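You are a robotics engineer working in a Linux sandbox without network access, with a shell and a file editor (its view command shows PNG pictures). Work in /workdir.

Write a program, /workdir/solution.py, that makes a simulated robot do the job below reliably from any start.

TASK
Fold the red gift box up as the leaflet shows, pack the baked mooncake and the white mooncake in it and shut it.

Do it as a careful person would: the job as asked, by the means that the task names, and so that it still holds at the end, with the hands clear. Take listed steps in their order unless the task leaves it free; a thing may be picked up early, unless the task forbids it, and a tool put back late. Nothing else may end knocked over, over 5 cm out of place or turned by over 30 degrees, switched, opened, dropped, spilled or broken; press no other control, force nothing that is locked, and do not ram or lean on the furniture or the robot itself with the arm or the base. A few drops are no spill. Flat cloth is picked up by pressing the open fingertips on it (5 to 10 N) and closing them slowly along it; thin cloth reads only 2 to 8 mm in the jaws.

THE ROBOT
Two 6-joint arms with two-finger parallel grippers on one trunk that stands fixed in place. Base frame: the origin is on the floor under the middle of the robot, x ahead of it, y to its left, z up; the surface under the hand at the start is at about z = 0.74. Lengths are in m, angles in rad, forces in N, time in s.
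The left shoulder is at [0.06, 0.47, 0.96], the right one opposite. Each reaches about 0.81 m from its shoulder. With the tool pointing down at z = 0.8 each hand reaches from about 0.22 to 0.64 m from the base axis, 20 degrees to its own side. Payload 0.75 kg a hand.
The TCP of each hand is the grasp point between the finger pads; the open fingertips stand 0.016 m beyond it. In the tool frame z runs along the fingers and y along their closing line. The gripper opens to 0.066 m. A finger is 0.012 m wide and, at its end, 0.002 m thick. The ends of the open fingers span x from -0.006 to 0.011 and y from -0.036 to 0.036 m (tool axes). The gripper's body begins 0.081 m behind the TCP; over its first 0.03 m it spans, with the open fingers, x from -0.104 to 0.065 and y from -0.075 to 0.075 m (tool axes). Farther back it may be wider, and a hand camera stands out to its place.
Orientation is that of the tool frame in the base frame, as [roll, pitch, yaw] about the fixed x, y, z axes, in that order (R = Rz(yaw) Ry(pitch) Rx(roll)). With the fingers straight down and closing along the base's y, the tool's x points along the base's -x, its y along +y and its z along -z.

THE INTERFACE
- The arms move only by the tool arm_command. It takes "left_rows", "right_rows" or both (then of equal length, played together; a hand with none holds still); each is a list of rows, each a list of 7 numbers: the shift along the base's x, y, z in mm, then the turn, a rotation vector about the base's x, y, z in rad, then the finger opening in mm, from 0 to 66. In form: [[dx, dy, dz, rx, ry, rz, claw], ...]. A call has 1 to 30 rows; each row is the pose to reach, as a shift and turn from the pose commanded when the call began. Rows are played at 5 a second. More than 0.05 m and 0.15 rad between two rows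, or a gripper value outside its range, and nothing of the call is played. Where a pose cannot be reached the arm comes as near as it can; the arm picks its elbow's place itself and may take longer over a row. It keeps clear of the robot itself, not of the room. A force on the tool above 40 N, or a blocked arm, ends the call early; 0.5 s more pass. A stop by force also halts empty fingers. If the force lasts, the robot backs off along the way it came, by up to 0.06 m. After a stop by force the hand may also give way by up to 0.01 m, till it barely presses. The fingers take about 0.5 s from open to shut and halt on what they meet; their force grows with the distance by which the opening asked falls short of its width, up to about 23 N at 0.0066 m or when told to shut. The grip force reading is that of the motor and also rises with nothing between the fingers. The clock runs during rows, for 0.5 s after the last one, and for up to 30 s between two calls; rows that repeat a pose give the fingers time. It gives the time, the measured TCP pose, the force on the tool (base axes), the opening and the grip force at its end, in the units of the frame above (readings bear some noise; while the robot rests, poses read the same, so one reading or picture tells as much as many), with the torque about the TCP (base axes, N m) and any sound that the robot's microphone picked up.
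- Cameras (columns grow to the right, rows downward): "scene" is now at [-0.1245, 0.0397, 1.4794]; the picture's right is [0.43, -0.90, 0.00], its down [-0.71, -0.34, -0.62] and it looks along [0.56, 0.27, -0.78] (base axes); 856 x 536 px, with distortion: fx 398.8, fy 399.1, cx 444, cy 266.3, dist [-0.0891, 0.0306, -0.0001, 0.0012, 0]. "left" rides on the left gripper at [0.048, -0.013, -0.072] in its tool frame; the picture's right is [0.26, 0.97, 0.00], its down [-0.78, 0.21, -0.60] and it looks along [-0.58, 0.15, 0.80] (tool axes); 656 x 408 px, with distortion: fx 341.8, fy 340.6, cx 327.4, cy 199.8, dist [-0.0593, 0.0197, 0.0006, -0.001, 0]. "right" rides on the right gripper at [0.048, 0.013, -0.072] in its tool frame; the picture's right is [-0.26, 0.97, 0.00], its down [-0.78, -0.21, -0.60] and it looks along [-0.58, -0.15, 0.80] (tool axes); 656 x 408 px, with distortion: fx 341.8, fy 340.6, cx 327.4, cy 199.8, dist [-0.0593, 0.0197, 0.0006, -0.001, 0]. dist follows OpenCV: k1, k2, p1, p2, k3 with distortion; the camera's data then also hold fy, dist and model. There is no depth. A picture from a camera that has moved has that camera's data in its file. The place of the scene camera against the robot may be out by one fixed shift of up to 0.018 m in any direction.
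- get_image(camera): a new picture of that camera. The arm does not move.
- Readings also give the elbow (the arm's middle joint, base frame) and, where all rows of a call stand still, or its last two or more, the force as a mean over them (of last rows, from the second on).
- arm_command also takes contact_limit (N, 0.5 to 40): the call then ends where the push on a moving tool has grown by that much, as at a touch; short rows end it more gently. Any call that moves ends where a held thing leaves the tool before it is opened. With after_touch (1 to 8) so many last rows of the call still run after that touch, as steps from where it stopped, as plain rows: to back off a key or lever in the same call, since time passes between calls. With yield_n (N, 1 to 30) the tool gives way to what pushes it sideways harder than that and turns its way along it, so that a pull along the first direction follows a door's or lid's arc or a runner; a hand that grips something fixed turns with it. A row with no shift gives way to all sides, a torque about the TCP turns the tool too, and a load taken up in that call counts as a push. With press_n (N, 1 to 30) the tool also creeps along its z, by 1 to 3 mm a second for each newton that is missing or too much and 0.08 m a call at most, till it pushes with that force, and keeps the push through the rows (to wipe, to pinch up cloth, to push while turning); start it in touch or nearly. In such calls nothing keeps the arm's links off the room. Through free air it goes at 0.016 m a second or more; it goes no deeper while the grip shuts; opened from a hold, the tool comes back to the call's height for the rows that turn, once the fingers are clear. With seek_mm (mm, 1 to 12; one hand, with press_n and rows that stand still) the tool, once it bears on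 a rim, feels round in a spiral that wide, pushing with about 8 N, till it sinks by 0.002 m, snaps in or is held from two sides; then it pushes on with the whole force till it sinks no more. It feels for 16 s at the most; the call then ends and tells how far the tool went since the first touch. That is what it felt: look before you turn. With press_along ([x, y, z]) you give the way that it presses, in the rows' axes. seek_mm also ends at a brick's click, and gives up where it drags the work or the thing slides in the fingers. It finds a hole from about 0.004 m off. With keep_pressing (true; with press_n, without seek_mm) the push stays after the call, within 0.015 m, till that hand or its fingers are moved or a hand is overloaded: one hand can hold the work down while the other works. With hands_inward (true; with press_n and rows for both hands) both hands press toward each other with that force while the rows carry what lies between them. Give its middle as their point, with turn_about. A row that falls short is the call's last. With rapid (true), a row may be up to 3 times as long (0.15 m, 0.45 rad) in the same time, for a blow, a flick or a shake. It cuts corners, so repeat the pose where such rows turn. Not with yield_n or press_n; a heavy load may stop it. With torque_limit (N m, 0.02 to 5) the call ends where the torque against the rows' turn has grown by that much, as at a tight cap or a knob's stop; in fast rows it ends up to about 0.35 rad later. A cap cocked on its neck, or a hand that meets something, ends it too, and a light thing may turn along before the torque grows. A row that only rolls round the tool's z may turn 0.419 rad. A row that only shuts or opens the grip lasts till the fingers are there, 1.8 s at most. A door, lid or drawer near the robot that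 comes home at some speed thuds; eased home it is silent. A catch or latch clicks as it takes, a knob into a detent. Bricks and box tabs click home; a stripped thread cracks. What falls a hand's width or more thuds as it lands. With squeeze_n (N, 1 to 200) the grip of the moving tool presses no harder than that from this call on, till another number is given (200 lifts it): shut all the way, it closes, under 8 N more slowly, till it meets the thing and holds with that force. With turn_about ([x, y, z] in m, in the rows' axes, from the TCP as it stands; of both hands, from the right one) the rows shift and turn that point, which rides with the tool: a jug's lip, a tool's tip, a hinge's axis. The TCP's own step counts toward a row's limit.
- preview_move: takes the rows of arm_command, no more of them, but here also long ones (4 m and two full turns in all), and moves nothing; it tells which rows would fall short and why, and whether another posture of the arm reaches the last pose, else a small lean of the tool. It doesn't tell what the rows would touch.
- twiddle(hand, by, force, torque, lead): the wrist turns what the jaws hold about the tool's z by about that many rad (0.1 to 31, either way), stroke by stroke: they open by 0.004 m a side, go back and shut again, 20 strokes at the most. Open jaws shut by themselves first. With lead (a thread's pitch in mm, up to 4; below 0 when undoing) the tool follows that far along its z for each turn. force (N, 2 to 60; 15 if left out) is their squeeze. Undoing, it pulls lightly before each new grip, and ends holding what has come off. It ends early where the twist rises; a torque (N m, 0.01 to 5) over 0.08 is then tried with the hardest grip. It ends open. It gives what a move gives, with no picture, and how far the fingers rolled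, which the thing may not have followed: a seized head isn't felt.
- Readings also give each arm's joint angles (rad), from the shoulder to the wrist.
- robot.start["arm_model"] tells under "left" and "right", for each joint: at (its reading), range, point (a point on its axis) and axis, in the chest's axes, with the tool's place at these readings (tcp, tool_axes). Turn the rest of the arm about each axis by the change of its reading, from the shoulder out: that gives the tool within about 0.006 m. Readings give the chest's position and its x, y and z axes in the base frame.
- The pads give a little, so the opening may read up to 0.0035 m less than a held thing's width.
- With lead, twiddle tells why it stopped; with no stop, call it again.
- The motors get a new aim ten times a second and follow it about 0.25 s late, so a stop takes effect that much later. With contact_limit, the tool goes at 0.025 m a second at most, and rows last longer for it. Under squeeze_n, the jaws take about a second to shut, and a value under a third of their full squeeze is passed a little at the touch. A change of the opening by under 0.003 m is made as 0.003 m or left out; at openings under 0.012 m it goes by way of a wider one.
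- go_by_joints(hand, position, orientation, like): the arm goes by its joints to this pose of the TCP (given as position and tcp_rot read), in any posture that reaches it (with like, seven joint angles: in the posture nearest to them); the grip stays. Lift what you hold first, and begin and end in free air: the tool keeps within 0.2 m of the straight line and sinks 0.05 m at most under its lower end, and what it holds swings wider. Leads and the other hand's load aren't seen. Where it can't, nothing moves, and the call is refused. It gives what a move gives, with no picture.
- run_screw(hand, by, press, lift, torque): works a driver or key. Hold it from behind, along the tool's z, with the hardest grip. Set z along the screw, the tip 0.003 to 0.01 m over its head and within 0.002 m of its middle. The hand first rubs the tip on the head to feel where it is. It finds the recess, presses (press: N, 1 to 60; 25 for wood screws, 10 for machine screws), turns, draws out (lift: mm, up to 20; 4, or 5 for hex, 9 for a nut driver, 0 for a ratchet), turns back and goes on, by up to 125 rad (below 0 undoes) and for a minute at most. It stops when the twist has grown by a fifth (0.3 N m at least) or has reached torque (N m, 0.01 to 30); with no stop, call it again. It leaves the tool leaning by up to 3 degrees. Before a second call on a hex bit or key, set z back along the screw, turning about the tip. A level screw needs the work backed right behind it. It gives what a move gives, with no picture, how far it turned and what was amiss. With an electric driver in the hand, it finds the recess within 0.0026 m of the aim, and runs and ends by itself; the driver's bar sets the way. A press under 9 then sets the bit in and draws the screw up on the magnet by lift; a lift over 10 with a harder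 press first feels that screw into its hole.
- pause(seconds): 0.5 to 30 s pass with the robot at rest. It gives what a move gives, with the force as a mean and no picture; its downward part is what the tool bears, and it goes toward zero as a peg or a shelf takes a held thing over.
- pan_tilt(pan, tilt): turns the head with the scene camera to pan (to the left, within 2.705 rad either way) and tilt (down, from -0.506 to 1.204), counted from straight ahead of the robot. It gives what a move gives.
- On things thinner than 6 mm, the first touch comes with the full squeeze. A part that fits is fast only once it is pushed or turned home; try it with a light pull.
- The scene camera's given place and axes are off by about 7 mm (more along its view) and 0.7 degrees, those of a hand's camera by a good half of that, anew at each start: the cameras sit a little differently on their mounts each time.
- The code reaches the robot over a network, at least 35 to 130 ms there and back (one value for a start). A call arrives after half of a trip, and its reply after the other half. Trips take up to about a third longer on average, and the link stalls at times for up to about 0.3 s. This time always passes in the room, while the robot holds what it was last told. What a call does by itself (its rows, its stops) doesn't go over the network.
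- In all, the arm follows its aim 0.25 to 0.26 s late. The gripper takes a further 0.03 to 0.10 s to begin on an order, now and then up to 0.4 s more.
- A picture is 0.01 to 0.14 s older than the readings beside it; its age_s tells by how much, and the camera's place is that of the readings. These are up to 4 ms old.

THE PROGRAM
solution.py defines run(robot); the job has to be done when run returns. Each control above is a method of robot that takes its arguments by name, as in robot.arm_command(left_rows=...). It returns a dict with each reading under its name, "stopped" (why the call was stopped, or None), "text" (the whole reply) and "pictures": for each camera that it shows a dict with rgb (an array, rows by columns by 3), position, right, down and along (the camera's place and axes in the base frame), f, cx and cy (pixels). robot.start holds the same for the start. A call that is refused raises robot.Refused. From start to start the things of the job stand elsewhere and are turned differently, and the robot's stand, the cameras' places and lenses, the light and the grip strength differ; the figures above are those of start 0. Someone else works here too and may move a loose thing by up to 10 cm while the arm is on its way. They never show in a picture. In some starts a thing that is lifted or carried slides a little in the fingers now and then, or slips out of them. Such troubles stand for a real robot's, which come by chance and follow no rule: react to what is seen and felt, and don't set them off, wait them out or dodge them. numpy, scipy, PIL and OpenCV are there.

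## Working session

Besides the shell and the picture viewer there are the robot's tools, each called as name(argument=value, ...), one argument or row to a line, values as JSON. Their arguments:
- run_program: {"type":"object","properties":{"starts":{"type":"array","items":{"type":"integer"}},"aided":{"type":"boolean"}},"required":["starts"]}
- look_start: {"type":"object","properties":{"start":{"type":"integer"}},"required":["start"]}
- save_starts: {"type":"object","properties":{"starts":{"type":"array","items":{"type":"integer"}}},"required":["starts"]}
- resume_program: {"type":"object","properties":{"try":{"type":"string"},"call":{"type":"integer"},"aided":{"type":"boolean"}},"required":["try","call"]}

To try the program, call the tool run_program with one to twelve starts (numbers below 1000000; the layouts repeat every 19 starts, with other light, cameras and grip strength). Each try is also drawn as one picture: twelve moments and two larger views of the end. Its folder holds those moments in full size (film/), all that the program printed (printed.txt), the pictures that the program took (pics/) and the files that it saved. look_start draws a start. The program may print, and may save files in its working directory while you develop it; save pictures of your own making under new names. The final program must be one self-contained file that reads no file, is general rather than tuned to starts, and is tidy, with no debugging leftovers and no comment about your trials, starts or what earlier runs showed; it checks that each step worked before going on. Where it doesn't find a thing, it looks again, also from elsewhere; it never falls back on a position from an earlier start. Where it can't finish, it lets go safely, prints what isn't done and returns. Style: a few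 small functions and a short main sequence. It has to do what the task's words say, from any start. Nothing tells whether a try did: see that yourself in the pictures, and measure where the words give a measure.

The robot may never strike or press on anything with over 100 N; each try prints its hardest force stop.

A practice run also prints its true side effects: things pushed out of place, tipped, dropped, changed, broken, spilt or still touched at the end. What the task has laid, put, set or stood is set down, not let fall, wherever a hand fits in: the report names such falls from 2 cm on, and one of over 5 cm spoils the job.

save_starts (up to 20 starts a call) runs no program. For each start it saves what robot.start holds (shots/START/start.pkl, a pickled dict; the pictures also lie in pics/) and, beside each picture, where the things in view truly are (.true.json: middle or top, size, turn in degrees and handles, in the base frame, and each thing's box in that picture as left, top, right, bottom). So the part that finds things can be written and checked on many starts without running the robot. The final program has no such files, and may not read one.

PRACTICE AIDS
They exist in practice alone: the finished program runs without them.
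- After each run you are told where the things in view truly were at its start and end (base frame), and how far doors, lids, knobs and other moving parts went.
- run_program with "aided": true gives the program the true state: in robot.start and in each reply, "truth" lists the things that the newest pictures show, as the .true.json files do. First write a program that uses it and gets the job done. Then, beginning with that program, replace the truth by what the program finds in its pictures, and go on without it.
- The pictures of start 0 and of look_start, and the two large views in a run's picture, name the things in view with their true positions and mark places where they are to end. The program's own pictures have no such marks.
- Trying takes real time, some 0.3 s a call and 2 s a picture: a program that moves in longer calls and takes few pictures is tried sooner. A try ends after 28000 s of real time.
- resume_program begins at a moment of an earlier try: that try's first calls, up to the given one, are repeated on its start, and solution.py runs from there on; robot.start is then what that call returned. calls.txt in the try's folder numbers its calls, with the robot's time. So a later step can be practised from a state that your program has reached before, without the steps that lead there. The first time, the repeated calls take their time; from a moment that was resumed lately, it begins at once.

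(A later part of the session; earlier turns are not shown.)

```bash
cd /workdir; cat dev/world.py dev/steps.py
```

```text
# ---------------------------------------------------------------- what is known
CAKE_RADIUS, CAKE_HEIGHT = 27.5, 31.0
PLATFORM = (182, 872)                      # the robot's own platform lies nearer and lower than this


class World:
    """The arms and the box, with one joint estimate of the arms' errors and the box's place."""
    ARM_SPREAD = np.r_[np.radians([0.8, 0.8, 0.8, 2.5, 3, 4]), 7, 7, 7, np.radians([0.4, 0.4, 0.4])]
    JITTER = np.r_[[0.45] * 3, [0.002] * 3]

    def __init__(self, robot):
        self.robot = robot
        self.arms = self.left, self.right = Arm(robot, 'left'), Arm(robot, 'right')
        self.state = np.zeros(27)
        self.left.error, self.right.error, self.place = self.state[:12], self.state[12:24], self.state[24:]
        self.spread = np.diag(np.r_[self.ARM_SPREAD, self.ARM_SPREAD, 0, 0, 0] ** 2)
        self.angles = {name: 0.0 for name in PANELS}
        self.doubt = {}                    # of the hinges that have been bent, in degrees
        self.cakes, self.edge = [], None

    def other(self, arm):
        return self.right if arm is self.left else self.left

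    def box(self, place=None):
        x, y, yaw = self.place if place is None else place
        return frame(spin(Z, yaw), (x, y, TABLE))

    def panel(self, name, changed=()):
        return self.box() @ fold({**self.angles, **dict(changed)})[name]

    def hinge(self, name, changed=()):
        """A frame on this hinge: x leads away from it in the parent's plane, z is the parent's inward normal."""
        parent, point, away, _ = PANELS[name]
        return self.panel(parent, changed) @ frame(np.array([(*away, 0), np.cross(Z, (*away, 0)), Z]).T, (*point, CARD / 2))

    def loosen(self, shift, turn):
        """The box may have moved by about so many mm and degrees."""
        self.spread[24:, 24:] += np.diag([shift, shift, np.radians(turn)]) ** 2

    def expect(self, name, angle, doubt):
        self.angles[name], self.doubt[name] = angle, doubt

    def view(self, arm):
        view = self.lens = View(self.robot.get_image(camera=arm.side)['pictures'][arm.side])
        if arm.mount is None:
            arm.mount = fit_fingers(view, inv(view.pose) @ arm.read, arm.opening)
        return view

    def look(self, arm, *unsure):
        """Update the estimate from this hand's picture, seeking the unsure hinges anew. False if it doesn't fit."""
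        view = self.view(arm)
        if arm.mount is None:
            return False
        part = slice(0, 12) if arm is self.left else slice(12, 24)

        def seen(state):
            return arm.mount @ inv(arm.pose(state[part])) @ self.box(state[24:])

        box, G = seen(self.state), np.zeros((6, 27))
        for i in range(27):
            change = seen(self.state + 1e-4 * np.eye(27)[i]) @ inv(box)
            G[:, i] = np.r_[apply(change, PIVOT) - PIVOT, rotvec(change[:3, :3])] / 1e-4
        spread = G @ self.spread @ G.T + np.diag(self.JITTER ** 2)
        fit = find_edges(view, box, spread, self.angles, self.doubt, unsure)
        DEBUG(self, arm, view, box, fit, spread, unsure)
        if fit is None or fit.count < 40 or fit.share < 0.6 or any(fit.support[n] < 12 or fit.doubt[n] > 2.5 for n in unsure):
            return False
        gain = self.spread @ G.T @ inv(spread)
        self.state += gain @ fit.step
        self.spread -= gain @ (spread - fit.spread) @ gain.T
        self.angles, self.doubt = fit.angles, {name: max(doubt, 1.5) for name, doubt in fit.doubt.items()}
        return True

    def viewpoints(self, arm, names):
        """Poses of this hand from which these panels show their angles well, the best first."""
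        target = np.mean([apply(self.panel(n), (*np.mean(PANELS[n][3], 0), 0)) for n in names], 0)
        other = hull(self.other(arm).aim, self.other(arm).gap, 10)
        views = []
        for tilt, heading, distance in product((5, 30), range(0, 360, 30), (170, 220)):
            R = lean(bearing(SHOULDER[arm.side] - target), tilt, heading)
            views.append(Move(arm, [(frame(R, target - R @ apply(inv(arm.mount), np.array([0, -0.15, 1]) * distance)), 66)]))
        views = self.rank(views, np.vstack([self.obstacles(), other]))
        for view in views:
            T = view.path[0][0]
            box = arm.mount @ inv(T) @ self.box()
            hands = apply(arm.mount @ inv(T), np.vstack([hull(T, 66), other]))
            panels, points, pixels, normals = box_edges(self.lens, box, self.angles, masked=False)
            clear = cKDTree(self.lens.pixels(hands[hands[:, 2] > 15])).query(pixels)[0] > 20
            worth = [min(clear[~np.isin(panels, family(names))].sum(), 150) / 3]
            for name in names:
                turned = apply(box, carry(fold({**self.angles, name: self.angles[name] + 1}), panels, points))
                worth.append(np.minimum(abs(((self.lens.pixels(turned) - pixels) * normals).sum(1)), 1.5)[clear].sum())
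            view.penalty = view.cost / 2 + sum(apart(arm.aim, T)) / 600 + sum(20 / (value + 1) for value in worth)
        return [view.path[0][0] for view in sorted(views, key=lambda view: view.penalty)]

    def inspect(self, arm, *names):
        """Find the box's place and measure these hinges, from several places if need be."""
        if not names and self.look(arm):
            return
        tried = []
        for T in self.viewpoints(arm, names or ['bottom']):
            if len(tried) < 4 and all(apart(T, A)[1] > 35 for A in tried):
                tried.append(T)
                self.travel(arm, T, 66)
                if self.look(arm, *names):
                    return
                self.loosen(8, 4)
        raise Trouble(f"cannot make out the box's {' and '.join(names) or 'place'}")

    def obstacles(self, spare=()):
        """Points on the cakes and on the raised panels, except the spared ones."""
        names = np.array(list(PANELS))[CHART[SURFACE[:, 1] + 250, SURFACE[:, 0] + 250]]
        card = apply(self.box(), carry(fold(self.angles), names, SURFACE + Z * CARD / 2))
        return np.vstack([card[(card[:, 2] > TABLE + 8) & ~np.isin(names, spare)], np.zeros((1, 3))]
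                         + [cake + CAKE for cake in self.cakes])

    def cost(self, arm, poses, obstacles):
        """How awkward these (pose, opening) pairs are for the arm; from 1 on they cannot be used."""
        costs = [strain(arm.side, pose[0]) for pose in poses]
        if max(costs) >= 1:
            return max(costs) + 10
        for T, gap, *_ in poses:
            x, y, z = (points := hull(T, gap)).T
            room = min(obstacles.query(points, distance_upper_bound=20)[0].min(), z[:len(BODY)].min() - TABLE,
                       np.maximum(x - PLATFORM[0], z - PLATFORM[1]).min() + 4, self.beyond(points).min())
            costs.append(max(16 - room, 0) / 12)
        return max(costs) + 0.1 * np.mean(costs) - 0.1

    def beyond(self, points):
        """How far these points keep from what stands around the free part of the table."""
        x, y, z = points.T
        return np.minimum(np.max([self.edge + 310 + np.minimum(0.5 * (z - TABLE), 70) - x, y - 120, z - 1020], 0),
                          np.max([self.edge + 170 - x, 430 - y, z - 1020], 0))

    def rank(self, options, obstacles):
        """The usable ones of these moves, the least awkward first."""
        tree = cKDTree(obstacles)
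        moves = [SimpleNamespace(**{**vars(move), 'cost': self.cost(move.arm, sample(move.path), tree)}) for move in options]
        return sorted((move for move in moves if move.cost < 1), key=lambda move: move.cost + move.penalty)

    def travel(self, arm, T, gap=None, spare=()):
        """Take the hand there by a way that keeps clear of everything."""
        gap, other = arm.gap if gap is None else gap, self.other(arm)
        obstacles = cKDTree(np.vstack([self.obstacles(spare), hull(other.aim, other.gap, 6)]))

        def lifted(A, height):
            return frame(p=Z * max(TABLE + height - A[2, 3], 0)) @ A

        def awkward(way):
            poses = [(between(arm.side, A, B, share), max(gap, arm.gap)) for A, B in zip([arm.aim] + way, way)
                     for share in np.linspace(0, 1, 3 + int(apart(A, B)[0] / 20 + apart(A, B)[1] / 10))[1:-1]]
            return self.cost(arm, poses, obstacles)

        ways = [[T]] + [[lifted(arm.aim, height), *via, lifted(T, height), T]
                        for via in ([], [REST[arm.side]]) for height in (90, 130, 180, 250)]
        enough = max(0.6, self.cost(arm, [(arm.aim, arm.gap), (T, gap)], obstacles) + 0.05)
        way = next((way for way in ways if awkward(way) < enough), None) or min(ways, key=awkward)
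        arm.follow([(A, gap) for A in way], 40)

    def park(self, arm):
        if apart(arm.aim, REST[arm.side])[0] > 20:
            self.travel(arm, REST[arm.side])


def sample(path):
    return path[::len(path) // 6 + 1] + path[-1:] * (len(path) > 5)


SURFACE = np.array([(x, y, 0) for x in range(-132, 133, 6) for y in range(-160, 240, 6) if CHART[y + 250, x + 250] >= 0])
CAKE = np.array([(r * np.cos(a), r * np.sin(a), z) for a in np.arange(0, 6.28, 0.3)
                 for r, z in ((CAKE_RADIUS, 8), (CAKE_RADIUS, 19), (CAKE_RADIUS, CAKE_HEIGHT), (13, CAKE_HEIGHT))])
REST = {'left': frame(lean(0, 0, 60), (290, 370, 930)), 'right': frame(lean(0, 0, 120), (290, -270, 930))}

# ---------------------------------------------------------------- folding
def bearing(vector):
    return np.degrees(np.arctan2(vector[1], vector[0]))


def raised(T, height):
    return frame(p=Z * height) @ T


def Move(arm, path, penalty=0.0, **details):
    return SimpleNamespace(arm=arm, path=path, penalty=penalty, **details)


def holds(world, arm, spots):
    """Ways of pressing the card on the table at one of these spots."""
    moves = []
    for rank, spot in enumerate(spots):
        point = apply(world.box(), (*spot, CARD))
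        home = bearing(SHOULDER[arm.side] - point)
        for azimuth, tilt in product(home + np.array([-50, -25, 0, 25, 50]), (15, 30, 40, 47)):
            moves.append(Move(arm, [(fingertip(lean(azimuth, tilt, azimuth + 90), point), 0)], 0.05 * rank, point=point))
    return moves


def pair(world, moves, spots, spare, what):
    """The best of these moves together with a way for the other hand to hold the box."""
    obstacles, pairs = world.obstacles(), []
    usable = {arm: world.rank(holds(world, world.other(arm), spots), obstacles) for arm in world.arms}
    for move in world.rank([move for move in moves if usable[move.arm]], world.obstacles(spare))[:30]:
        if pairs and move.cost + move.penalty > pairs[0][0]:
            break
        swept = np.vstack([hull(T, gap, 6) for T, gap, *_ in move.path[::len(move.path) // 8 + 1]])
        for holder in world.rank(usable[move.arm], np.vstack([obstacles, swept]))[:1]:
            lever = abs(np.cross(holder.point - move.point, move.line)[2]) if hasattr(move, 'line') else 0
            pairs.append((move.cost + move.penalty + 0.7 * holder.cost ** 2 + holder.penalty + lever / 100, move, holder))
            pairs.sort(key=lambda pair: pair[0])
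    if not pairs:
        raise Trouble(f'no room to {what}')
    NOTE(what, *pairs[0][1:])
    return pairs[0][1:]


def hold(world, move, force=15):
    T = move.path[0][0]
    world.travel(move.arm, raised(T, 20), 0)
    move.arm.follow([(T,), (T, 0, -Z * force)], 7)
    world.loosen(2, 1)


def drag(world, goal, spots):
    """Slide the box to this place, without turning it, under a pressed fingertip."""
    for _ in range(4):
        shift = np.r_[goal - world.place[:2], 0]
        if np.linalg.norm(shift) < 6:
            return
        moves = [Move(arm, [(frame(p=shift * share) @ move.path[0][0], 0) for share in (0, 1)], move.penalty)
                 for arm in world.arms for move in holds(world, arm, spots)]
        move = best(world, moves, world.obstacles(), 'slide the box')
        world.park(world.other(move.arm))
        hold(world, move, 13)
        move.arm.go(move.path[1][0], 0, -13 * Z, 12)
        move.arm.go(pace=7)
        move.arm.rise(60, 66)
        world.place[:2] += shift[:2]
        world.loosen(2 + np.linalg.norm(shift) / 20, 2)
        world.inspect(move.arm)
    raise Trouble('the box does not slide')


def best(world, moves, obstacles, what):
    moves = world.rank(moves, obstacles)
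    if not moves:
        raise Trouble(f'no room to {what}')
    NOTE(what, moves[0])
    return moves[0]


def on_flap(hinge, length, how, angle, gap=66, bite=0.0):
    """The pose with the finger at the lower edge of a flap at this angle, its tip reaching so far past that edge."""
    R, finger, along = how
    out, up = rot(-Y, angle) @ X, rot(-Y, angle) @ Z
    face = unit(hinge[:3, :3].T @ R @ (0, finger * 0.09, -1) * (1, 0, 1))
    point = length * out - CARD / 2 * up + along * Y - bite * (face if face[0] < out[0] else out)
    return fingertip(R, apply(hinge, point), finger, gap)


def arc(hinge, length, how, start, end):
    """The way of a finger that pushes a flap over by its face."""
    path = []
    for angle in np.linspace(start, end, int((end - start) / 7) + 2):
        bite = max(np.clip(length * np.sin(np.radians(start)) - 1, 0, 12), np.interp(angle, (45, 75), (0, 12)))
        push = rot(-Y, angle) @ (-np.interp(angle, (30, 70), (5, 0)), 0, 0.3 * min(angle - start, 10))
        gap = np.interp(angle, (95, 140), (66, 24))
        path.append((on_flap(hinge, length, how, angle, gap, bite), gap, hinge[:3, :3] @ push))
    return path


def sweeps(world, name, length, alongs, end):
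    hinge, moves = world.hinge(name), []
    out, side = hinge[:3, 0], hinge[:3, 1]
    for arm, along, tilt, slant, finger in product(world.arms, alongs, (10, 18), range(-40, 41, 10), (1, -1)):
        how = rot(side, tilt) @ rot(out, slant) @ lean(0, 0, bearing(finger * out)), finger, along
        if strain(arm.side, fingertip(how[0], hinge[:3, 3])) < 1.2:
            moves.append(Move(arm, arc(hinge, length, how, slope(world, name, length), end), abs(slant) / 150, how=how,
                              point=apply(hinge, along * Y), line=out))
    return moves


def slope(world, name, length):
    """The angle at which a flap's far edge stands, seen from its hinge; there may be more creases between."""
    _, hinge, away, _ = PANELS[name]
    x, y = np.add(hinge, np.multiply(away, length - 2))
    last = list(PANELS)[CHART[int(y) + 250, int(x) + 250]]
    out, _, up = apply(inv(world.hinge(name)) @ world.panel(last), (x, y, CARD / 2))
    return np.degrees(np.arctan2(up, out))


def pinch(hinge, length, how, angle, slack):
    """The pose and opening with one fingertip on the card behind a crease and the other at the flap's edge."""
    slant, finger, along = how
    out, side = hinge[:3, 0], hinge[:3, 1]
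    pin = np.array([length - 63, along, CARD / 2])
    span = rot(-Y, angle) @ (length + slack, along, 0.5 - CARD / 2) - pin
    gap = min(np.linalg.norm(span), 66)
    R = rot(side, -np.degrees(np.arctan2(span[2], span[0]))) @ rot(out, slant) @ lean(0, 0, bearing(finger * out))
    return fingertip(R, apply(hinge, pin), -finger, gap), gap


def prise(world, name, length, alongs):
    """Pin the card with one finger, nip the edge of a flat flap with the other and tip it up, so that it stays ajar."""
    moves = [Move(arm, [pinch(world.hinge(name), length, how, angle, 3) for angle in (0, 42)], abs(how[0]) / 100, how=how)
             for arm, how in product(world.arms, product(range(-36, 37, 12), (1, -1), alongs))]
    move = best(world, moves, world.obstacles(family([name])), 'lift the ' + name)
    arm, press = move.arm, -20 * Z

    def at(angle, slack):
        return pinch(world.hinge(name), length, move.how, angle, slack)[0]

    world.park(world.other(arm))
    world.travel(arm, raised(at(0, 3), 40), 66)
    world.inspect(arm)
    arm.go(raised(at(0, 3), 4), pace=15)
    arm.settle()
    arm.follow([(at(0, 3),), (at(0, 3), 66, press)], 8)
    arm.follow([(at(0, -1), 42, press)] * 2, 13, squeeze_n=8)
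    g0=arm.opening
    arm.follow([(at(angle, -1), 42, press) for angle in (3, 7, 12, 20, 31, 42)], 8)
    bent = arm.opening > 45
    print('   prise',name,'%.1f %.1f'%(g0,arm.opening),tstr(arm.reply))
    arm.follow([(at(42, 6), 66, press), (at(42, 6), 66, press), (raised(at(36, 6), 10),), (raised(at(20, 6), 45),)], 13)
    world.expect(name, 18 * bent, 5)
    world.loosen(4, 2)


def sweep(world, name, length, alongs, spots, end, wait):
    """Push a lifted flap over to this angle, hold it there a while and let it come back; the other hand holds the box."""
    move, holder = pair(world, sweeps(world, name, length, alongs, end), spots, family([name]), 'fold the ' + name)
    arm, out, rest = move.arm, world.hinge(name)[:3, 0], 0.56 * end
    world.park(arm)
    hold(world, holder, 18)
    world.travel(arm, frame(p=15 * out + 45 * Z) @ move.path[0][0], 66)
    world.look(arm)
    print('   before',astr(world.angles),'|',tstr(arm.reply))
    path = arc(world.hinge(name), length, move.how, slope(world, name, length), end)
    arm.follow([(frame(p=12 * out + 20 * Z) @ path[0][0], 66), (frame(p=5 * out + 3 * Z) @ path[0][0],)], 20)
    arm.settle()
    arm.follow(path, 6, squeeze_n=200)
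    rep(world, arm, ' end', move.how[1])
    world.robot.pause(seconds=wait)
    back = arc(world.hinge(name), length, move.how, rest - 8, end)[::-1]
    arm.follow([(frame(p=out * 12 * i / len(back)) @ T, gap) for i, (T, gap, _) in enumerate(back)], 15)
    arm.rise(50, 66)
    holder.arm.rise(40)
    world.expect(name, rest, 8)
    world.loosen(2, 1)
    world.inspect(arm, name)
    print(name,'seen %.1f'%world.angles[name],tstr(arm.reply))


def crease(world, name, length, alongs, spots, end, enough, wait):
    """Bend a flat flap so far over that it stays up."""
    for _ in range(8):
        if world.angles[name] > enough:
            return
        if slope(world, name, length) > 6:
            sweep(world, name, length, alongs, spots, end, wait)
        else:
            prise(world, *(('top', 55) if name == 'front' else (name, length)), alongs)
    raise Trouble(f'the {name} does not stay up')


def straddle(hinge, axis, finger, angle, inside, clear):
    """The pose and opening with one finger behind an ear at this angle and the other inside or outside its side."""
    axis, turn, up = hinge[:3, :3].T @ axis, rot(-Y, angle), np.sign(hinge[2, 1]) * Y
    faces = [(turn @ X * (40 if inside else 36), -turn @ Z, 0, finger),
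             (-16 * X, Z, clear, -finger) if inside else (-X * np.interp(angle, (30, 100), (22, 34)), -Z, clear, -finger)]
    tips = [point + 10 * normal for point, normal, _, _ in faces]
    for _ in range(4):
        across = tips[0] - tips[1] - axis * ((tips[0] - tips[1]) @ axis)
        gap, across = min(np.linalg.norm(across), 66), unit(across) * finger
        R = np.array([np.cross(across, axis), across, axis]).T
        T = frame(R, np.mean(tips, 0) - R @ TIP)
        for tip, (point, normal, room, side) in zip(tips, faces):
            points = apply(T, (FINGER + Y * gap / 2) * (1, side, 1))
            tip += normal * (CARD / 2 + room - ((points[points @ up < 27] - point) @ normal).min())
    return hinge @ T, gap


def round_corner(world, name, how, start, end, inside):
    """The way of two fingers that turn an ear; they first tip its side out a little, and at last set it upright."""
    side, path = PANELS[name][0], []
    now = world.angles[side]
    for angle in np.linspace(start - 15, end, int((end - start) / 9) + 3):
        tipped = np.interp(angle, (start - 15, start + 10), (now, min(now, 82))) if inside else np.interp(angle, (110, end), (now, 91))
        clear = np.interp(angle, (start - 15, start + (5 if inside else 60)), (6, 0))
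        path.append(straddle(world.hinge(name, {side: tipped}), *how, angle, inside, clear))
    return path


def turn_ear(world, arm, name, how, end, inside):
    path = round_corner(world, name, how, world.angles[name], end, inside)
    (T, gap), rest, side = path[0], 0.56 * end, PANELS[name][0]
    world.travel(arm, raised(T, 45), gap)
    arm.go(T, pace=12)
    arm.follow(path, 6, squeeze_n=10)
    rep(world,arm,'   in')
    world.robot.pause(seconds=2)
    world.expect(side, min(world.angles[side], 82) if inside else 90, 4)
    arm.follow(round_corner(world, name, how, rest - 5, end, inside)[::-1], 12, squeeze_n=200)
    arm.rise(45, 66)
    world.expect(name, rest, 6)
    world.loosen(2, 1)


def fold_ear(world, name):
    """Bend an ear in against a finger inside its side, then pinch it flat to the side, so that it stays turned in."""
    x, y = np.sign(PANELS[name][1]) * (-1, 1)
    spots = [(40 * x, 20 * y), (40 * x, -20 * y), (0, -30 * y), (45 * x, 62 * y)]
    for _ in range(4):
        hinge, moves = world.hinge(name), []
        for arm, finger, turn, tilt in product(world.arms, (1, -1), (-50, 0, 50), (0, 10, 18, 26)):
            how = lean(bearing(SHOULDER[arm.side] - hinge[:3, 3]) + turn, tilt, 0)[:, 2], finger
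            path = [straddle(hinge, *how, *stage, 0) for stage in ((-15, 1), (45, 1), (100, 1), (35, 0), (165, 0))]
            moves.append(Move(arm, path, 4 * (1 - abs(how[0] @ hinge[:3, 1])), how=how))
        move, holder = pair(world, moves, spots, [name, PANELS[name][0]], 'fold the ' + name)
        arm = move.arm
        world.park(arm)
        hold(world, holder, 15)
        world.travel(arm, raised(move.path[0][0], 55), 66)
        world.look(arm)
        if world.angles[name] < 40:
            turn_ear(world, arm, name, move.how, 100, True)
            world.look(arm)
            print(name,'seen %.1f'%world.angles[name],tstr(arm.reply))
        turn_ear(world, arm, name, move.how, 165, False)
        world.inspect(arm, name)
        holder.arm.rise(40)
        print(name,'seen %.1f'%world.angles[name],tstr(arm.reply))
        if world.angles[name] > 72:
            return
    raise Trouble(f'the {name} does not stay in')


def roll_over(world, how, upright, end):
    """The way of a fingertip that rolls the front wall up and over while the other finger comes down behind it."""
    slant, finger, along = how
    hinge, path = world.hinge('front'), []
    out, side = hinge[:3, 0], hinge[:3, 1]
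    front, bent = world.angles['front'], world.angles['top'] + world.angles['inner']
    stages = [(a, bent, 3 * (a - front) / (upright - front)) for a in np.arange(front - 8, upright, 8)]
    stages += [(upright, b, min(3 + (b - bent) / 10, 5)) for b in np.linspace(bent, end, int((end - bent) / 11) + 2)]
    for front, bent, force in stages:
        top, total = min(0.85 * bent, 90), front + bent
        panel = world.box() @ fold({'front': front, 'top': top, 'inner': bent - top})['inner']
        tilt = np.interp(total, (60, 180, 250), (30, 15, 0))
        R = rot(side, tilt) @ rot(out, slant) @ lean(0, 0, bearing(finger * out))
        tip = apply(panel, (along, -109.6 - np.interp(total, (60, 150, 230), (42, 34, 38)), 0))
        points = apply(inv(panel), tip + (FINGER - TIP) * (1, -finger, 1) @ R.T)
        tip -= panel[:3, 2] * points[abs(points[:, 1] + 134) < 25, 2].max()
        gap = (CARD / 2 + np.interp(total, (170, 210), (8, 0)) - (tip - hinge[:3, 3]) @ out) / np.cos(np.radians(tilt))
        gap = np.clip(gap, 45 if total < 180 else 0, 66)
        push = panel[:3, 2] * max(force, 0)
        push -= out * (push @ out) * (total > 180)
        path.append((frame(R, tip - R @ (TIP - Y * finger * gap / 2)), gap, push))
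    return path


def lock_front(world):
    """Roll the front wall over its ears and pinch it until its tabs click into the bottom."""
    moves = [Move(arm, roll_over(world, (slant, finger, 0), 90, 180), abs(slant) / 100, how=(slant, finger, 0))
             for arm, slant, finger in product(world.arms, range(-30, 31, 10), (1, -1))]
    spare = family(['front']) + ['fear+', 'fear-']
    move, holder = pair(world, moves, [(0, 30), (0, 40), (0, 20)], spare, 'roll the front wall over')
    arm, out = move.arm, world.hinge('front')[:3, 0]
    world.park(arm)
    hold(world, holder, 15)
    for upright,end in ((90,180),):
        path = roll_over(world, move.how, upright, end)
        world.travel(arm, frame(p=12 * out + 30 * Z) @ path[0][0], 66)
        world.look(arm)
        path = roll_over(world, move.how, upright, end)
        arm.go(*path[0], pace=12)
        for i in range(0,len(path),2):
            arm.follow(path[i:i+2], 6, squeeze_n=10)
            rep(world,arm,'  %d'%i,-move.how[1]); SOUND(arm)
        if end<180:
            world.robot.pause(seconds=2)
            arm.follow([(T,66) for T,_,_ in path[:3:-1]],15)
            arm.follow([(frame(p=30*out+20*Z)@arm.aim,66)],15)
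            rep(world,arm,'  free')
            world.expect('front',52,5); world.expect('top',50,10); world.expect('inner',2,2)
            for name in ('side+','side-','fear+','fear-'): world.expect(name,world.angles[name],4)
            world.inspect(arm,'top'); print(astr(world.angles))
            save(w:=world,'w3.pkl'); world.robot.pause(seconds=0.5)
    for force in (8,12,16,23):
        arm.follow([(arm.aim,0)]*6, squeeze_n=force)
        rep(world,arm,'  sq %d'%force,-move.how[1])
        if SOUND(arm): break
    arm.go(gap=30, squeeze_n=200)
    arm.rise(60,66)
    rep(world,arm,'  free')
    for name in family(['front']):
        world.expect(name, 90, 2)
    for name in ('side+','side-','fear+','fear-'):
        world.expect(name, 90, 3)
    world.inspect(arm)
    holder.arm.rise(60)
    print(astr(world.angles))
```

```bash
cd /workdir; cat dev/vis.py dev/cakes.py dev/show.py dev/dbg.py dev/x2.py dev/fake.py dev/looks.py
```

```text
# ---------------------------------------------------------------- pictures
PIVOT = np.array([0, 0, 100.0])            # near the fingertips, in a hand camera's frame


class View:
    """A picture with its camera, and maps of what is red card and what is dark robot."""

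    def __init__(self, picture):
        self.pose = frame(np.array([picture[k] for k in ('right', 'down', 'along')]).T,
                          np.array(picture['position']) * 1000)
        self.picture = picture
        self.focal = np.array([picture['f'], picture.get('fy', picture['f'])])
        self.middle = np.array([picture['cx'], picture['cy']])
        self.dist = np.array(picture.get('dist', np.zeros(5)))
        self.rgb = cv2.GaussianBlur(np.float32(picture['rgb']), (0, 0), 0.8)
        self.log = np.log(self.rgb + 8)
        r, g, b = self.log.transpose(2, 0, 1)
        self.red = np.clip((r - g - np.maximum(g - b, 0) - 0.28) / 0.2, 0, 1)
        light = self.rgb.max(2)
        dark = (light < 0.5 * np.percentile(light, 97)) & (self.red < 0.3)
        self.dark = np.float32(cv2.morphologyEx(np.uint8(dark), cv2.MORPH_OPEN, np.ones((7, 7))))
        self.near_dark = cv2.dilate(self.dark, np.ones((7, 7)))

    def pixels(self, points):
        """Points in the camera's frame to pixels."""
        depth = np.maximum(points[..., 2], 5)
        x, y = np.clip(points[..., 0] / depth, -2, 2), np.clip(points[..., 1] / depth, -2, 2)
        k1, k2, p1, p2, _ = self.dist
        rr = x * x + y * y
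        gain = 1 + k1 * rr + k2 * rr * rr
        return self.middle + self.focal * np.stack([x * gain + 2 * p1 * x * y + p2 * (rr + 2 * x * x),
                                                    y * gain + 2 * p2 * x * y + p1 * (rr + 2 * y * y)], -1)

    def rays(self, pixels):
        K = np.array([[self.focal[0], 0, self.middle[0]], [0, self.focal[1], self.middle[1]], [0, 0, 1]])
        flat = cv2.undistortPoints(np.float64(pixels).reshape(-1, 1, 2), K, self.dist)[:, 0]
        return np.c_[flat, np.ones(len(flat))]

    def sample(self, image, pixels):
        return cv2.remap(image, np.float32(pixels), None, cv2.INTER_LINEAR, borderMode=cv2.BORDER_REPLICATE)

    def holds(self, pixels, margin=3):
        return ((pixels > margin) & (pixels < np.array(self.red.shape[::-1]) - margin)).all(-1)

    def card_edges(self, pixels, normals, reach):
        """How strongly red card ends at each whole step along the normals, within the reach."""
        line = pixels[:, None] + np.arange(-reach - 4, reach + 5)[None, :, None] * normals[:, None]
        log, red, dark = (self.sample(image, line) for image in (self.log, self.red, self.dark))
        step = np.linalg.norm(log[:, 5:-3] - log[:, 3:-5], axis=2)
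        return step * red[:, 2:-6] * (1 - np.maximum(dark[:, 8:], dark[:, 6:-2])) * self.holds(line[:, 4:-4])


def peaks(strength, floor):
    """For each row the offset of the best peak from the middle, near ones preferred, and whether there is one."""
    reach = strength.shape[1] // 2
    offsets = np.arange(-reach, reach + 1)
    a, b, c = strength[:, :-2], strength[:, 1:-1], strength[:, 2:]
    worth = np.where((b >= a) & (b > c) & (b > floor), np.minimum(b, 0.5), 0) * (1 - 0.7 * abs(offsets[1:-1]) / reach)
    rows, best = np.arange(len(b)), worth.argmax(1)
    a, b, c = a[rows, best], b[rows, best], c[rows, best]
    return offsets[best + 1] + 0.5 * (a - c) / np.minimum(a - 2 * b + c, -1e-6), worth[rows, best] > 0


def image_edges(view, points, tangents, outward):
    """Pixels and outward image normals of edge points given in the camera's frame."""
    pixels = view.pixels(points)
    normals = (view.pixels(points + tangents) - pixels)[:, ::-1] * (1, -1)
    normals *= np.sign(((view.pixels(points + outward) - pixels) * normals).sum(1))[:, None]
    return pixels, normals / (np.linalg.norm(normals, axis=1)[:, None] + 1e-9)


def box_edges(view, box, angles, skip=(), masked=True):
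    """The box's edges as they should appear; box is its frame in the camera's frame."""
    names, points, normals = visible_edges(inv(box)[:3, 3], angles)
    frames = {name: box @ T for name, T in fold(angles).items()}
    placed = carry(frames, names, points)
    pixels, across = image_edges(view, placed, carry(frames, names, points + np.cross(normals, Z)) - placed,
                                 carry(frames, names, points + normals) - placed)
    keep = view.holds(pixels) & (placed[:, 2] > 20) & ~np.isin(names, skip)
    if masked and keep.any():
        keep[keep] = view.sample(view.near_dark, pixels[keep, None])[:, 0] < 0.5
    return names[keep], points[keep], pixels[keep], across[keep]


def scan_hinge(view, box, angles, name, skip):
    """The angle of this hinge that suits the picture best, whatever was expected."""
    def support(angle):
        _, _, pixels, normals = box_edges(view, box, {**angles, name: angle}, skip)
        strength = view.card_edges(pixels, normals, 3) * (1 - abs(np.arange(-3, 4)) / 8) if len(pixels) else np.zeros((0, 1))
        return (np.interp(strength.max(1), (0.03, 0.15), (-0.6, 0.6)).sum()) - min(abs(angle - angles[name]) / 8, 4)

    return max(np.arange(-20., 150, 2), key=support)


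def fit_box(view, box, spread, angles, free, reaches, x, skip=()):
    """Move the box (a frame in the camera's frame) and its free hinges onto the picture's edges.

    spread is the covariance of its shift and turn about the fingertips, free the uncertainty of each
    free hinge. Gives that shift and turn, their covariance, the angles, and the share of edges found."""
    scale = scipy.linalg.block_diag(np.linalg.cholesky(spread), np.diag(list(free.values())))

    def state(x):
        x = scale @ x
        return nudge(PIVOT, x[:6]) @ box, {**angles, **{n: angles.get(n, 0) + d for n, d in zip(free, x[6:])}}

    def project(x):
        T, bends = state(x)
        return view.pixels(apply(T, carry(fold(bends), names, points)))

    for reach in reaches:
        names, points, pixels, normals = box_edges(view, *state(x), skip)
        if len(names) < 10:
            return None
        offset, found = peaks(view.card_edges(pixels, normals, reach), 0.08)
        J = np.stack([((project(x + 0.01 * e) - pixels) * normals).sum(1) / 0.01 for e in np.eye(len(x))], 1)
        step, H = robust_step(J, offset, found, x, max(reach / 6, 0.6), 0.15)
        x += step
    good = found & (abs(offset - J @ step) < 1.5)
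    spread = scale @ inv(H) @ scale.T
    return SimpleNamespace(step=(scale @ x)[:6], spread=spread[:6, :6], angles=state(x)[1],
                           doubt=dict(zip(free, np.sqrt(np.diag(spread)[6:]))),
                           support={n: np.where(good, 1, -2)[np.isin(names, family([n]))].sum() for n in free},
                           count=good.sum(), share=good.mean(), box=state(x)[0],
                           info=dict(pixels=pixels, res=offset - J @ step, found=found, names=names))


def find_edges(view, box, spread, angles, doubt, unsure):
    """The best fit from several starts: first without the unsure hinges, which are then sought one by one."""
    wide = np.sqrt(np.trace(spread[:3, :3])) > 6 or any(d > 6 for n, d in doubt.items() if n not in unsure)
    fit = None
    for seed in range(12):
        new = fit_box(view, box, spread, angles, doubt, (40, 40) * int(wide) + (24, 14, 8, 5, 3, 3),
                      np.random.default_rng(seed).normal(size=6 + len(doubt)) * (seed > 0), family(unsure))
        if new and (fit is None or new.count > fit.count):
            fit = new
        if fit and fit.share > 0.8 - 0.03 * seed:
            break
    if fit and unsure:
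        angles = dict(fit.angles)
        for i, name in enumerate(unsure):
            angles[name] = scan_hinge(view, fit.box, angles, name, family(unsure[i + 1:]))
        start = np.r_[np.linalg.solve(np.linalg.cholesky(spread), fit.step), np.zeros(len(doubt))]
        fit = fit_box(view, box, spread, angles, {**doubt, **dict.fromkeys(unsure, 6)}, (8, 5, 3, 3), start)
    return fit


def finger_edges(gap):
    """Points, tangents and outward directions along the outline of both fingertips (tool frame)."""
    rows = []
    for side in (1, -1):
        a, b, a_up, b_up = (np.array([[8.75, 0.4, 16.85], [-1.3, 0, 15.95], [15, 13.55, -14], [-18.5, 4.6, -34]])
                            + Y * gap / 2) * (1, side, 1)
        for start, end, outward in ((a, a_up, X), (b, b_up, -X), (a, b, Z)):
            rows += [(point, unit(end - start), outward) for point in np.linspace(start, end, 14)[2:-2]]
    return [np.array(column) for column in zip(*rows)]


def fit_fingers(view, tool, gap):
    """The tool's frame in the camera's frame, from the outline of the fingertips; None if they don't show."""
    points, tangents, outward = finger_edges(gap)
    sigma, x = np.array([4, 4, 5, 0.004, 0.004, 0.004]), np.zeros(6)

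    def state(x):
        return nudge(np.zeros(3), x * sigma) @ tool

    for reach in (45, 45, 30, 15, 8, 4, 3):
        T = state(x)
        pixels, normals = image_edges(view, apply(T, points), tangents @ T[:3, :3].T, outward @ T[:3, :3].T)
        line = pixels[:, None] + np.arange(-reach - 4, reach + 5)[None, :, None] * normals[:, None]
        light, dark = view.sample(view.rgb.max(2), line), view.sample(view.dark, line)
        offset, found = peaks((light[:, 5:-3] - light[:, 3:-5]) / 200 * dark[:, :-8] * (1 - dark[:, 8:]), 0.08)
        J = np.stack([((view.pixels(apply(state(x + 0.01 * e), points)) - pixels) * normals).sum(1) / 0.01
                      for e in np.eye(6)], 1)
        step = robust_step(J, offset, found, x, max(reach / 5, 0.5))[0]
        x += step
    return state(x) if (found & (abs(offset - J @ step) < 1)).mean() > 0.85 else None


def robust_step(J, offset, found, x, scale, worth=1.0):
    """A least-squares step that shrugs off false matches; x is in units of its own uncertainty."""
    step = np.zeros(len(x))
    for _ in range(8):
        weight = worth * found / (scale ** 2 + (offset - J @ step) ** 2)
        H = J.T @ (J * weight[:, None]) + np.eye(len(x))
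        step = np.linalg.solve(H, J.T @ (weight * offset) - x)
    return step, H

# ---------------------------------------------------------------- the cakes
GRIP_HEIGHT = 17


def grip(centre, heading, tilt):
    R = rot(rot(Z, heading) @ X, tilt) @ lean(0, 0, heading)
    return frame(R, centre + Z * GRIP_HEIGHT - R @ TIP)


def carry_cake(world, index, goals):
    """Take a cake with a light grip and set it down on one of these (place, heading of the jaws or None)."""
    cake = world.cakes.pop(index)
    moves = [Move(arm, [(grip(cake, heading, tilt), 66), (grip(goal, heading, tilt), 60)], abs(tilt) / 100, how=(heading, tilt), goal=goal)
             for arm, goal, heading, tilt in product(world.arms, goals, range(0, 360, 20), (0, 15, -15, 30, -30))]
    move = best(world, moves, world.obstacles(), 'carry a cake')
    arm = move.arm
    world.park(world.other(arm))
    world.travel(arm, raised(move.path[0][0], 60), 66)
    DEBUGPIC(world.view(arm))
    arm.go(raised(move.path[0][0], 22), pace=15)
    arm.settle()
    arm.go(move.path[0][0], pace=8)
    arm.follow([(arm.aim, 0)], 40, squeeze_n=4)
    arm.follow([(arm.aim, 0)] * 5, 40)
    print('grip',arm.opening,arm.reply[arm.side+'_gripper_force'])
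    arm.rise(70)
    arm.go(raised(move.path[1][0], 70), pace=20)
    arm.go(raised(move.path[1][0], 10), pace=15)
    arm.settle()
    print('grip',arm.opening,arm.reply[arm.side+'_gripper_force'])
    arm.go(move.path[1][0], pace=4)
    arm.follow([(arm.aim, 62)] * 4, 40, squeeze_n=200)
    arm.rise(60)
    world.cakes.insert(index, move.goal)
def draw(view, box, angles, info=None, zoom=1.5, text=''):
    im=(255*(np.clip(view.rgb,0,255)/255)**0.7).astype(np.uint8)
    im=cv2.resize(im,None,fx=zoom,fy=zoom,interpolation=cv2.INTER_CUBIC)
    if info is not None:
        for p,r,f in zip(info['pixels'],info['res'],info['found']):
            cv2.circle(im,tuple(np.int32(((p+0.5)*zoom-0.5)*16)),20,(0,255,0) if f and abs(r)<1.2 else (255,255,0) if f else (0,0,255),-1,cv2.LINE_AA,4)
    elif box is not None:
        for p in box_edges(view,box,angles)[2]: cv2.circle(im,tuple(np.int32(((p+0.5)*zoom-0.5)*16)),20,(0,255,255),-1,cv2.LINE_AA,4)
    cv2.putText(im,text,(5,18),0,0.55,(0,255,255),2)
    return im
def sheet(ims,cols,path='/tmp/a.png'):
    h=max(i.shape[0] for i in ims); w=max(i.shape[1] for i in ims)
    ims=[np.pad(i,((0,h-i.shape[0]),(0,w-i.shape[1]),(0,0))) for i in ims]
    while len(ims)%cols: ims.append(ims[0]*0)
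    cv2.imwrite(path,np.vstack([np.hstack(ims[i:i+cols]) for i in range(0,len(ims),cols)])[...,::-1])
import pickle
np.set_printoptions(precision=1,suppress=True,linewidth=200)
NAMES={'front wall':'front','wall top':'top','inner wall':'inner','back wall':'back','lid':'lid','lid flap':'flap'}
for a_,b_ in (('right','+'),('left','-')):
    NAMES.update({a_+' side':'side'+b_,a_+' front ear':'fear'+b_,a_+' back ear':'bear'+b_,a_+' lid wing':'wing'+b_})
def truth(o):
    t={x['name'].replace('red gift box','').strip():x for x in o.get('truth') or []}
    return {NAMES[k]:v['now'] for k,v in t.items() if 'now' in v and k in NAMES}, t.get('')
def astr(a): return ' '.join(f'{k}={v:.0f}' for k,v in sorted(a.items()) if abs(v)>1.5)
def tstr(o):
    a,b=truth(o)
    return astr(a)+(f" box {np.array(b['centre'])*1000} {b['yaw']:.0f} t{b['tilt']}" if b else '')
NPIC=[0]
def DEBUG(w,arm,view,box,fit,spread=None,unsure=()):
    NPIC[0]+=1
    pickle.dump((view.picture,box,spread,dict(w.angles),dict(w.doubt),unsure,truth(arm.reply)[0]),open(f'look{NPIC[0]:03d}.pkl','wb'))
    if fit is None: print('look',NPIC[0],'none'); return
    if fit.share<0.8: print('look',NPIC[0],arm.side[0],'n',fit.count,'share %.2f'%fit.share,'step',fit.step[:3],np.degrees(fit.step[3:]),astr(fit.angles))
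    cv2.imwrite(f'look{NPIC[0]:03d}.jpg',draw(view,fit.box,fit.angles,fit.info,1,str(NPIC[0]))[...,::-1])
def tip(side,gap): return np.array([3.7,side*gap/2,16.3])
def rep(w,arm,tag='',s=1):
    B=inv(w.box()); T=B@arm.pose(); A=B@arm.aim
    print(tag,arm.side[0],'tip',apply(T,tip(s,arm.opening)),'err',T[:3,3]-A[:3,3],'gap %.0f'%arm.opening,'F',np.array(arm.reply[arm.side+'_wrist_force']),'|',tstr(arm.reply))
def save(w,name='w.pkl'):
    pickle.dump(({k:v for k,v in w.__dict__.items() if k not in('robot','left','right','place','arms','lens')},[{k:v for k,v in a.__dict__.items() if k not in('robot','reply','error')} for a in (w.left,w.right)]),open(name,'wb'))
def load(robot,path):
    w=World(robot); d,arms=pickle.load(open(path,'rb')); w.state[:]=d.pop('state'); w.__dict__.update(d)
    for a,d in zip((w.left,w.right),arms): a.__dict__.update(d)
    return w
def start_from_truth(robot):
    w=World(robot); b=truth(robot.start)[1]
    w.place[:]=b['centre'][0]*1000,b['centre'][1]*1000,np.radians(b['yaw']); w.loosen(3,1)
    return w
def NOTE(what,*moves):
    t='  plan '+what
    for m in moves:
        R=m.path[0][0][:3,:3]
        t+=' | %s cost %.2f tilt %.0f az %.0f cam %.0f'%(m.arm.side[0],m.cost,np.degrees(np.arccos(-R[2,2])),np.degrees(np.arctan2(-R[1,2],-R[0,2])),np.degrees(np.arctan2(R[1,0],R[0,0])))
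    print(t)
EDGES=[230,320,185,250,305,185,250,300,290,250,265,245,285,300,270,300,305,255,295]
def SOUND(arm):
    t=[l for l in arm.reply['text'].split('\n') if any(k in l.lower() for k in ('sound','click','heard','microphone'))]
    if t: print('SOUND',t,[k for k in arm.reply if 'sound' in k or 'hear' in k])
    return t
def DEBUGPIC(view):
    NPIC[0]+=1
    pickle.dump(view.picture,open(f'pic{NPIC[0]:03d}.pkl','wb'))
def toward(arm,p):
    d=SHOULDER[arm.side]-p; return np.degrees(np.arctan2(d[1],d[0]))
def calib(w,arm):
    c=w.box()[:3,3]; az=toward(arm,c); n=rot(Z,az)@X
    first=True
    for r,dz,daz,tilt,roll in ((20,200,0,5,0),(40,130,60,25,50),(30,110,-60,25,-40),(20,90,0,0,100),(40,80,0,0,-100),(30,70,0,10,0)):
        for extra in range(0,200,5):
            R=rot(rot(Z,az)@Y,min(extra,40-tilt))@lean(az+daz,tilt,az-90+roll); T=frame(R,c+n*(r+max(0,extra-40)*2)+Z*dz)
            if strain(arm.side,T)<0.8: break
        if first: arm.anchor(T); first=False
        else: arm.go(T)
        w.look(arm); arm.aim=arm.pose()
        d=abs(joints(arm.side,arm.read)-arm.q).max()
        if d>0.01: print('joint mismatch',d)
    print(arm.side,np.degrees(arm.error[:6]),arm.error[6:9],w.place[:2],np.degrees(w.place[2]))
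"""A kinematic stand-in for the robot, for checking plans offline."""
import pickle,sys,numpy as np,time
sys.path.insert(0,'/workdir'); import solution as S
from scipy.spatial.transform import Rotation
class Fake:
    Refused=RuntimeError
    def __init__(s,start=16):
        s.start=pickle.load(open(f'/workdir/shots/{start}/start.pkl','rb')); s.r=dict(s.start); s.t=0; s.n=0
    def sync(s,w):
        s.w=w
    def out(s,side,T,gap=None):
        q=S.joints(side,T); q=q+S.give(side,q,np.zeros(3)); T=S.chain(side,q)[0]
        s.r[side+'_position']=list(T[:3,3]/1000); s.r[side+'_tcp_rot']=list(Rotation.from_matrix(T[:3,:3]).as_euler('xyz'))
        s.r[side+'_joint angles']=np.insert(q*(np.array([-1,1,1,-1,1,-1]) if side=='left' else 1),2,0)
        if gap is not None: s.r[side+"_finger_gap"]=(55 if gap==42 else 52 if gap==0 and getattr(s.w,side).laden else gap)/1000
        s.n+=1; return dict(s.r)
    def go_by_joints(s,hand,position,orientation,like=None):
        s.t+=3; return s.out(hand,S.frame(Rotation.from_euler('xyz',orientation).as_matrix(),np.array(position)*1000))
    def arm_command(s,left_rows=None,right_rows=None,**o):
        for side,rows in (('left',left_rows),('right',right_rows)):
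            if rows:
                p=np.zeros(7)
                for r in rows:
                    assert np.linalg.norm(np.array(r[:3])-p[:3])<50,(r,p)
                    assert (Rotation.from_rotvec(r[3:6])*Rotation.from_rotvec(p[3:6]).inv()).magnitude()<0.15,(r,p)
                    p=np.array(r)
                s.t+=len(rows)*0.2+0.6; res=s.out(side,getattr(s.w,side).command,rows[-1][6])
        return res
    def get_image(s,camera): return s.start
    def pause(s,seconds): s.t+=seconds; return dict(s.r)
def offline(start=16):
    f=Fake(start); init=S.World.__init__
    def new(self,robot): init(self,robot); robot.sync(self)
    S.World.__init__=new
    def look(self,arm,*a,**k): f.n+=1; self.doubt={k:2 for k in self.doubt}; return True
    S.World.look=look; S.World.inspect=look; S.World.view=lambda *a:None; S.DEBUGPIC=lambda *a:None; S.save=lambda *a:None
    return f
if __name__=='__main__':
    f=offline(); t=time.time(); S.run(f); print('sim',f.t,'calls',f.n,'cpu',time.time()-t)
import sys,glob,cv2,numpy as np
d=sorted(glob.glob(f'/workdir/runs/{int(sys.argv[1]):03d}_start'+(sys.argv[2] if sys.argv[2]!='-' else '*')))[0]
ids=[int(x) for x in sys.argv[3:]]
fs=[f'{d}/look{i:03d}.jpg' for i in ids] if ids else sorted(glob.glob(d+'/look*.jpg'))[-6:]
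ims=[cv2.imread(f) for f in fs]; ims=[i for i in ims if i is not None]
c=min(len(ims),2 if len(ims)<=4 else 3)
while len(ims)%c: ims.append(ims[0]*0)
cv2.imwrite('/tmp/a.png',np.vstack([np.hstack(ims[i:i+c]) for i in range(0,len(ims),c)]))
```

resume_program(
  try="051_start16",
  call=296,
  aided=true,
)

```text
start 16: the program crashed; ended at 415 s after 59 calls; force stops 0; side effects: none; picture: runs/054_start16/film.png
truly, at the start (base frame, m): red gift box middle [0.441, 0.205, 0.741], turned -12.0 degrees; baked mooncake middle [0.414, -0.09, 0.755], turned -27.0 degrees; red gift box inside top [0.441, 0.207, 0.743], turned -12.0 degrees; white mooncake middle [0.461, -0.22, 0.755], turned -89.0 degrees; red gift box left front ear middle [0.32, 0.152, 0.741], turned to -0.0 degrees (shut 90.0, open 0.0); red gift box left side middle [0.336, 0.228, 0.741], turned to -0.0 degrees (shut 90.0, open 0.0); red gift box front wall middle [0.425, 0.13, 0.741], turned to -0.0 degrees (shut 90.0, open 0.0); red gift box wall top middle [0.419, 0.102, 0.741], turned to -0.0 degrees (shut 90.0, open 0.0); red gift box inner wall middle [0.413, 0.074, 0.741], turned to -0.0 degrees (shut 90.0, open 0.0); red gift box left back ear middle [0.353, 0.303, 0.741], turned to 0.0 degrees (shut 90.0, open 0.0); red gift box back wall middle [0.457, 0.281, 0.741], turned to -0.0 degrees (shut 90.0, open 0.0); red gift box left lid wing middle [0.381, 0.373, 0.741], turned to 0.0 degrees (shut 90.0, open 0.0); red gift box right front ear middle [0.529, 0.107, 0.741], turned to -0.0 degrees (shut 90.0, open 0.0); red gift box right side middle [0.546, 0.183, 0.741], turned to -0.0 degrees (shut 90.0, open 0.0); red gift box lid middle [0.473, 0.351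, 0.741], turned to -0.0 degrees (shut 90.0, open 0.0); red gift box right back ear middle [0.562, 0.258, 0.741], turned to 0.0 degrees (shut 90.0, open 0.0)
truly, at the end (base frame, m): red gift box middle [0.393, 0.053, 0.742], turned 1.0 degrees; baked mooncake middle [0.537, -0.177, 0.755], turned -27.0 degrees; red gift box inside top [0.393, 0.055, 0.743], turned 1.0 degrees; white mooncake middle [0.461, -0.22, 0.755], turned -89.0 degrees; red gift box front wall middle [0.394, -0.024, 0.742], turned to 0.0 degrees (shut 90.0, open 0.0); red gift box right side middle [0.477, 0.054, 0.767], turned to 84.5 degrees (shut 90.0, open 0.0); red gift box wall top middle [0.394, -0.053, 0.742], turned to -0.0 degrees (shut 90.0, open 0.0); red gift box right back ear middle [0.478, 0.131, 0.767], turned to -4.7 degrees (shut 90.0, open 0.0); red gift box right front ear middle [0.48, -0.023, 0.767], turned to -4.8 degrees (shut 90.0, open 0.0); red gift box back wall middle [0.392, 0.131, 0.742], turned to 0.0 degrees (shut 90.0, open 0.0); red gift box inner wall middle [0.394, -0.081, 0.742], turned to -0.0 degrees (shut 90.0, open 0.0); red gift box lid middle [0.391, 0.203, 0.742], turned to -0.0 degrees (shut 90.0, open 0.0); red gift box left side middle [0.286, 0.052, 0.742], turned to 0.3 degrees (shut 90.0, open 0.0); red gift box left front ear middle [0.287, -0.025, 0.742], turned to 0.2 degrees (shut 90.0, open 0.0); red gift box left back ear middle [0.285, 0.129, 0.742], turned to 0.3 degrees (shut 90.0, open 0.0); red gift box lid flap middle [0.39, 0.27, 0.742], turned to 0.1 degrees (shut 90.0, open 0.0)
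truly, parts that move: red gift box left front ear turns from 90 (shut) to 0 (open) degrees: -0 at the start, -0 to 0.2 on the way, 0.2 at the end; red gift box left side turns from 90 (shut) to 0 (open) degrees: -0 at the start, -0 to 0.3 on the way, 0.3 at the end; red gift box front wall turns from 90 (shut) to 0 (open) degrees: -0 at the start, -0 to 0.2 on the way, 0 at the end; red gift box wall top turns from 90 (shut) to 0 (open) degrees: -0 at the start, -0 to -0 on the way, -0 at the end; red gift box inner wall turns from 90 (shut) to 0 (open) degrees: -0 at the start, -0 to -0 on the way, -0 at the end; red gift box left back ear turns from 90 (shut) to 0 (open) degrees: 0 at the start, 0 to 0.3 on the way, 0.3 at the end; red gift box back wall turns from 90 (shut) to 0 (open) degrees: -0 at the start, -0 to 0.2 on the way, 0 at the end; red gift box left lid wing turns from 90 (shut) to 0 (open) degrees: 0 at the start, 0 to 0.1 on the way, 0.1 at the end
  plan lift the side+ | l cost 0.80 tilt 12 az 80 cam 90
   prise side+ 63.7 41.9 side+=7 box [411.  53. 741.] -1 t0
  plan lift the side+ | l cost 0.80 tilt 12 az 80 cam 90
   prise side+ 62.1 53.8 side+=46 box [405.  55. 741.] 1 t0
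  plan fold the side+ | l cost 0.72 tilt 41 az 78 cam -82 | r cost 0.50 tilt 30 az -100 cam 80
   before side+=19 | side+=18 box [397.  56. 741.] 1 t0
 end l tip [57.1  0.2 27.1] err [11.9  0.1 10.3] gap 24 F [ 5.4 -0.6 10.2] | bear+=-5 fear+=-5 side+=138 box [397.  57. 741.] 1 t0
side+ seen 82.1 side+=82 box [394.  55. 741.] 1 t0
  plan fold the side+ | l cost 0.41 tilt 31 az 74 cam 97 | r cost 0.48 tilt 30 az -99 cam 81
   before side+=83 | side+=82 box [395.  55. 741.] 1 t0
 end l tip [55.7 -0.  27.5] err [10.7  0.2 11.6] gap 24 F [ 2.6 -0.2 11.1] | bear+=-9 fear+=-9 side+=140 box [395.  55. 741.] 1 t0
look 6 l n 249 share 0.69 step [-3.9  1.1  0.8] [ 0.  -0.4  0.4] side+=83
look 9 l n 173 share 0.67 step [-1.3  1.1  1.9] [-0.1 -0.6  0.4] side+=84
Traceback (most recent call last):
  File "solution.py", line 1162, in run
    crease(w,name,50.5,(-36,-18,0,18,36),[(0,-20),(0,-36),(0,20),(0,36)],165,88,6)
    ~~~~~~^^^^^^^^^^^^^^^^^^^^^^^^^^^^^^^^^^^^^^^^^^^^^^^^^^^^^^^^^^^^^^^^^^^^^^^^
  File "solution.py", line 903, in crease
    sweep(world, name, length, alongs, spots, end, wait)
    ~~~~~^^^^^^^^^^^^^^^^^^^^^^^^^^^^^^^^^^^^^^^^^^^^^^^
  File "solution.py", line 893, in sweep
    world.inspect(arm, name)
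    ~~~~~~~~~~~~~^^^^^^^^^^^
  File "solution.py", line 652, in inspect
    raise Trouble(f"cannot make out the box's {' and '.join(names) or 'place'}")
<run_path>.Trouble: cannot make out the box's side+
```

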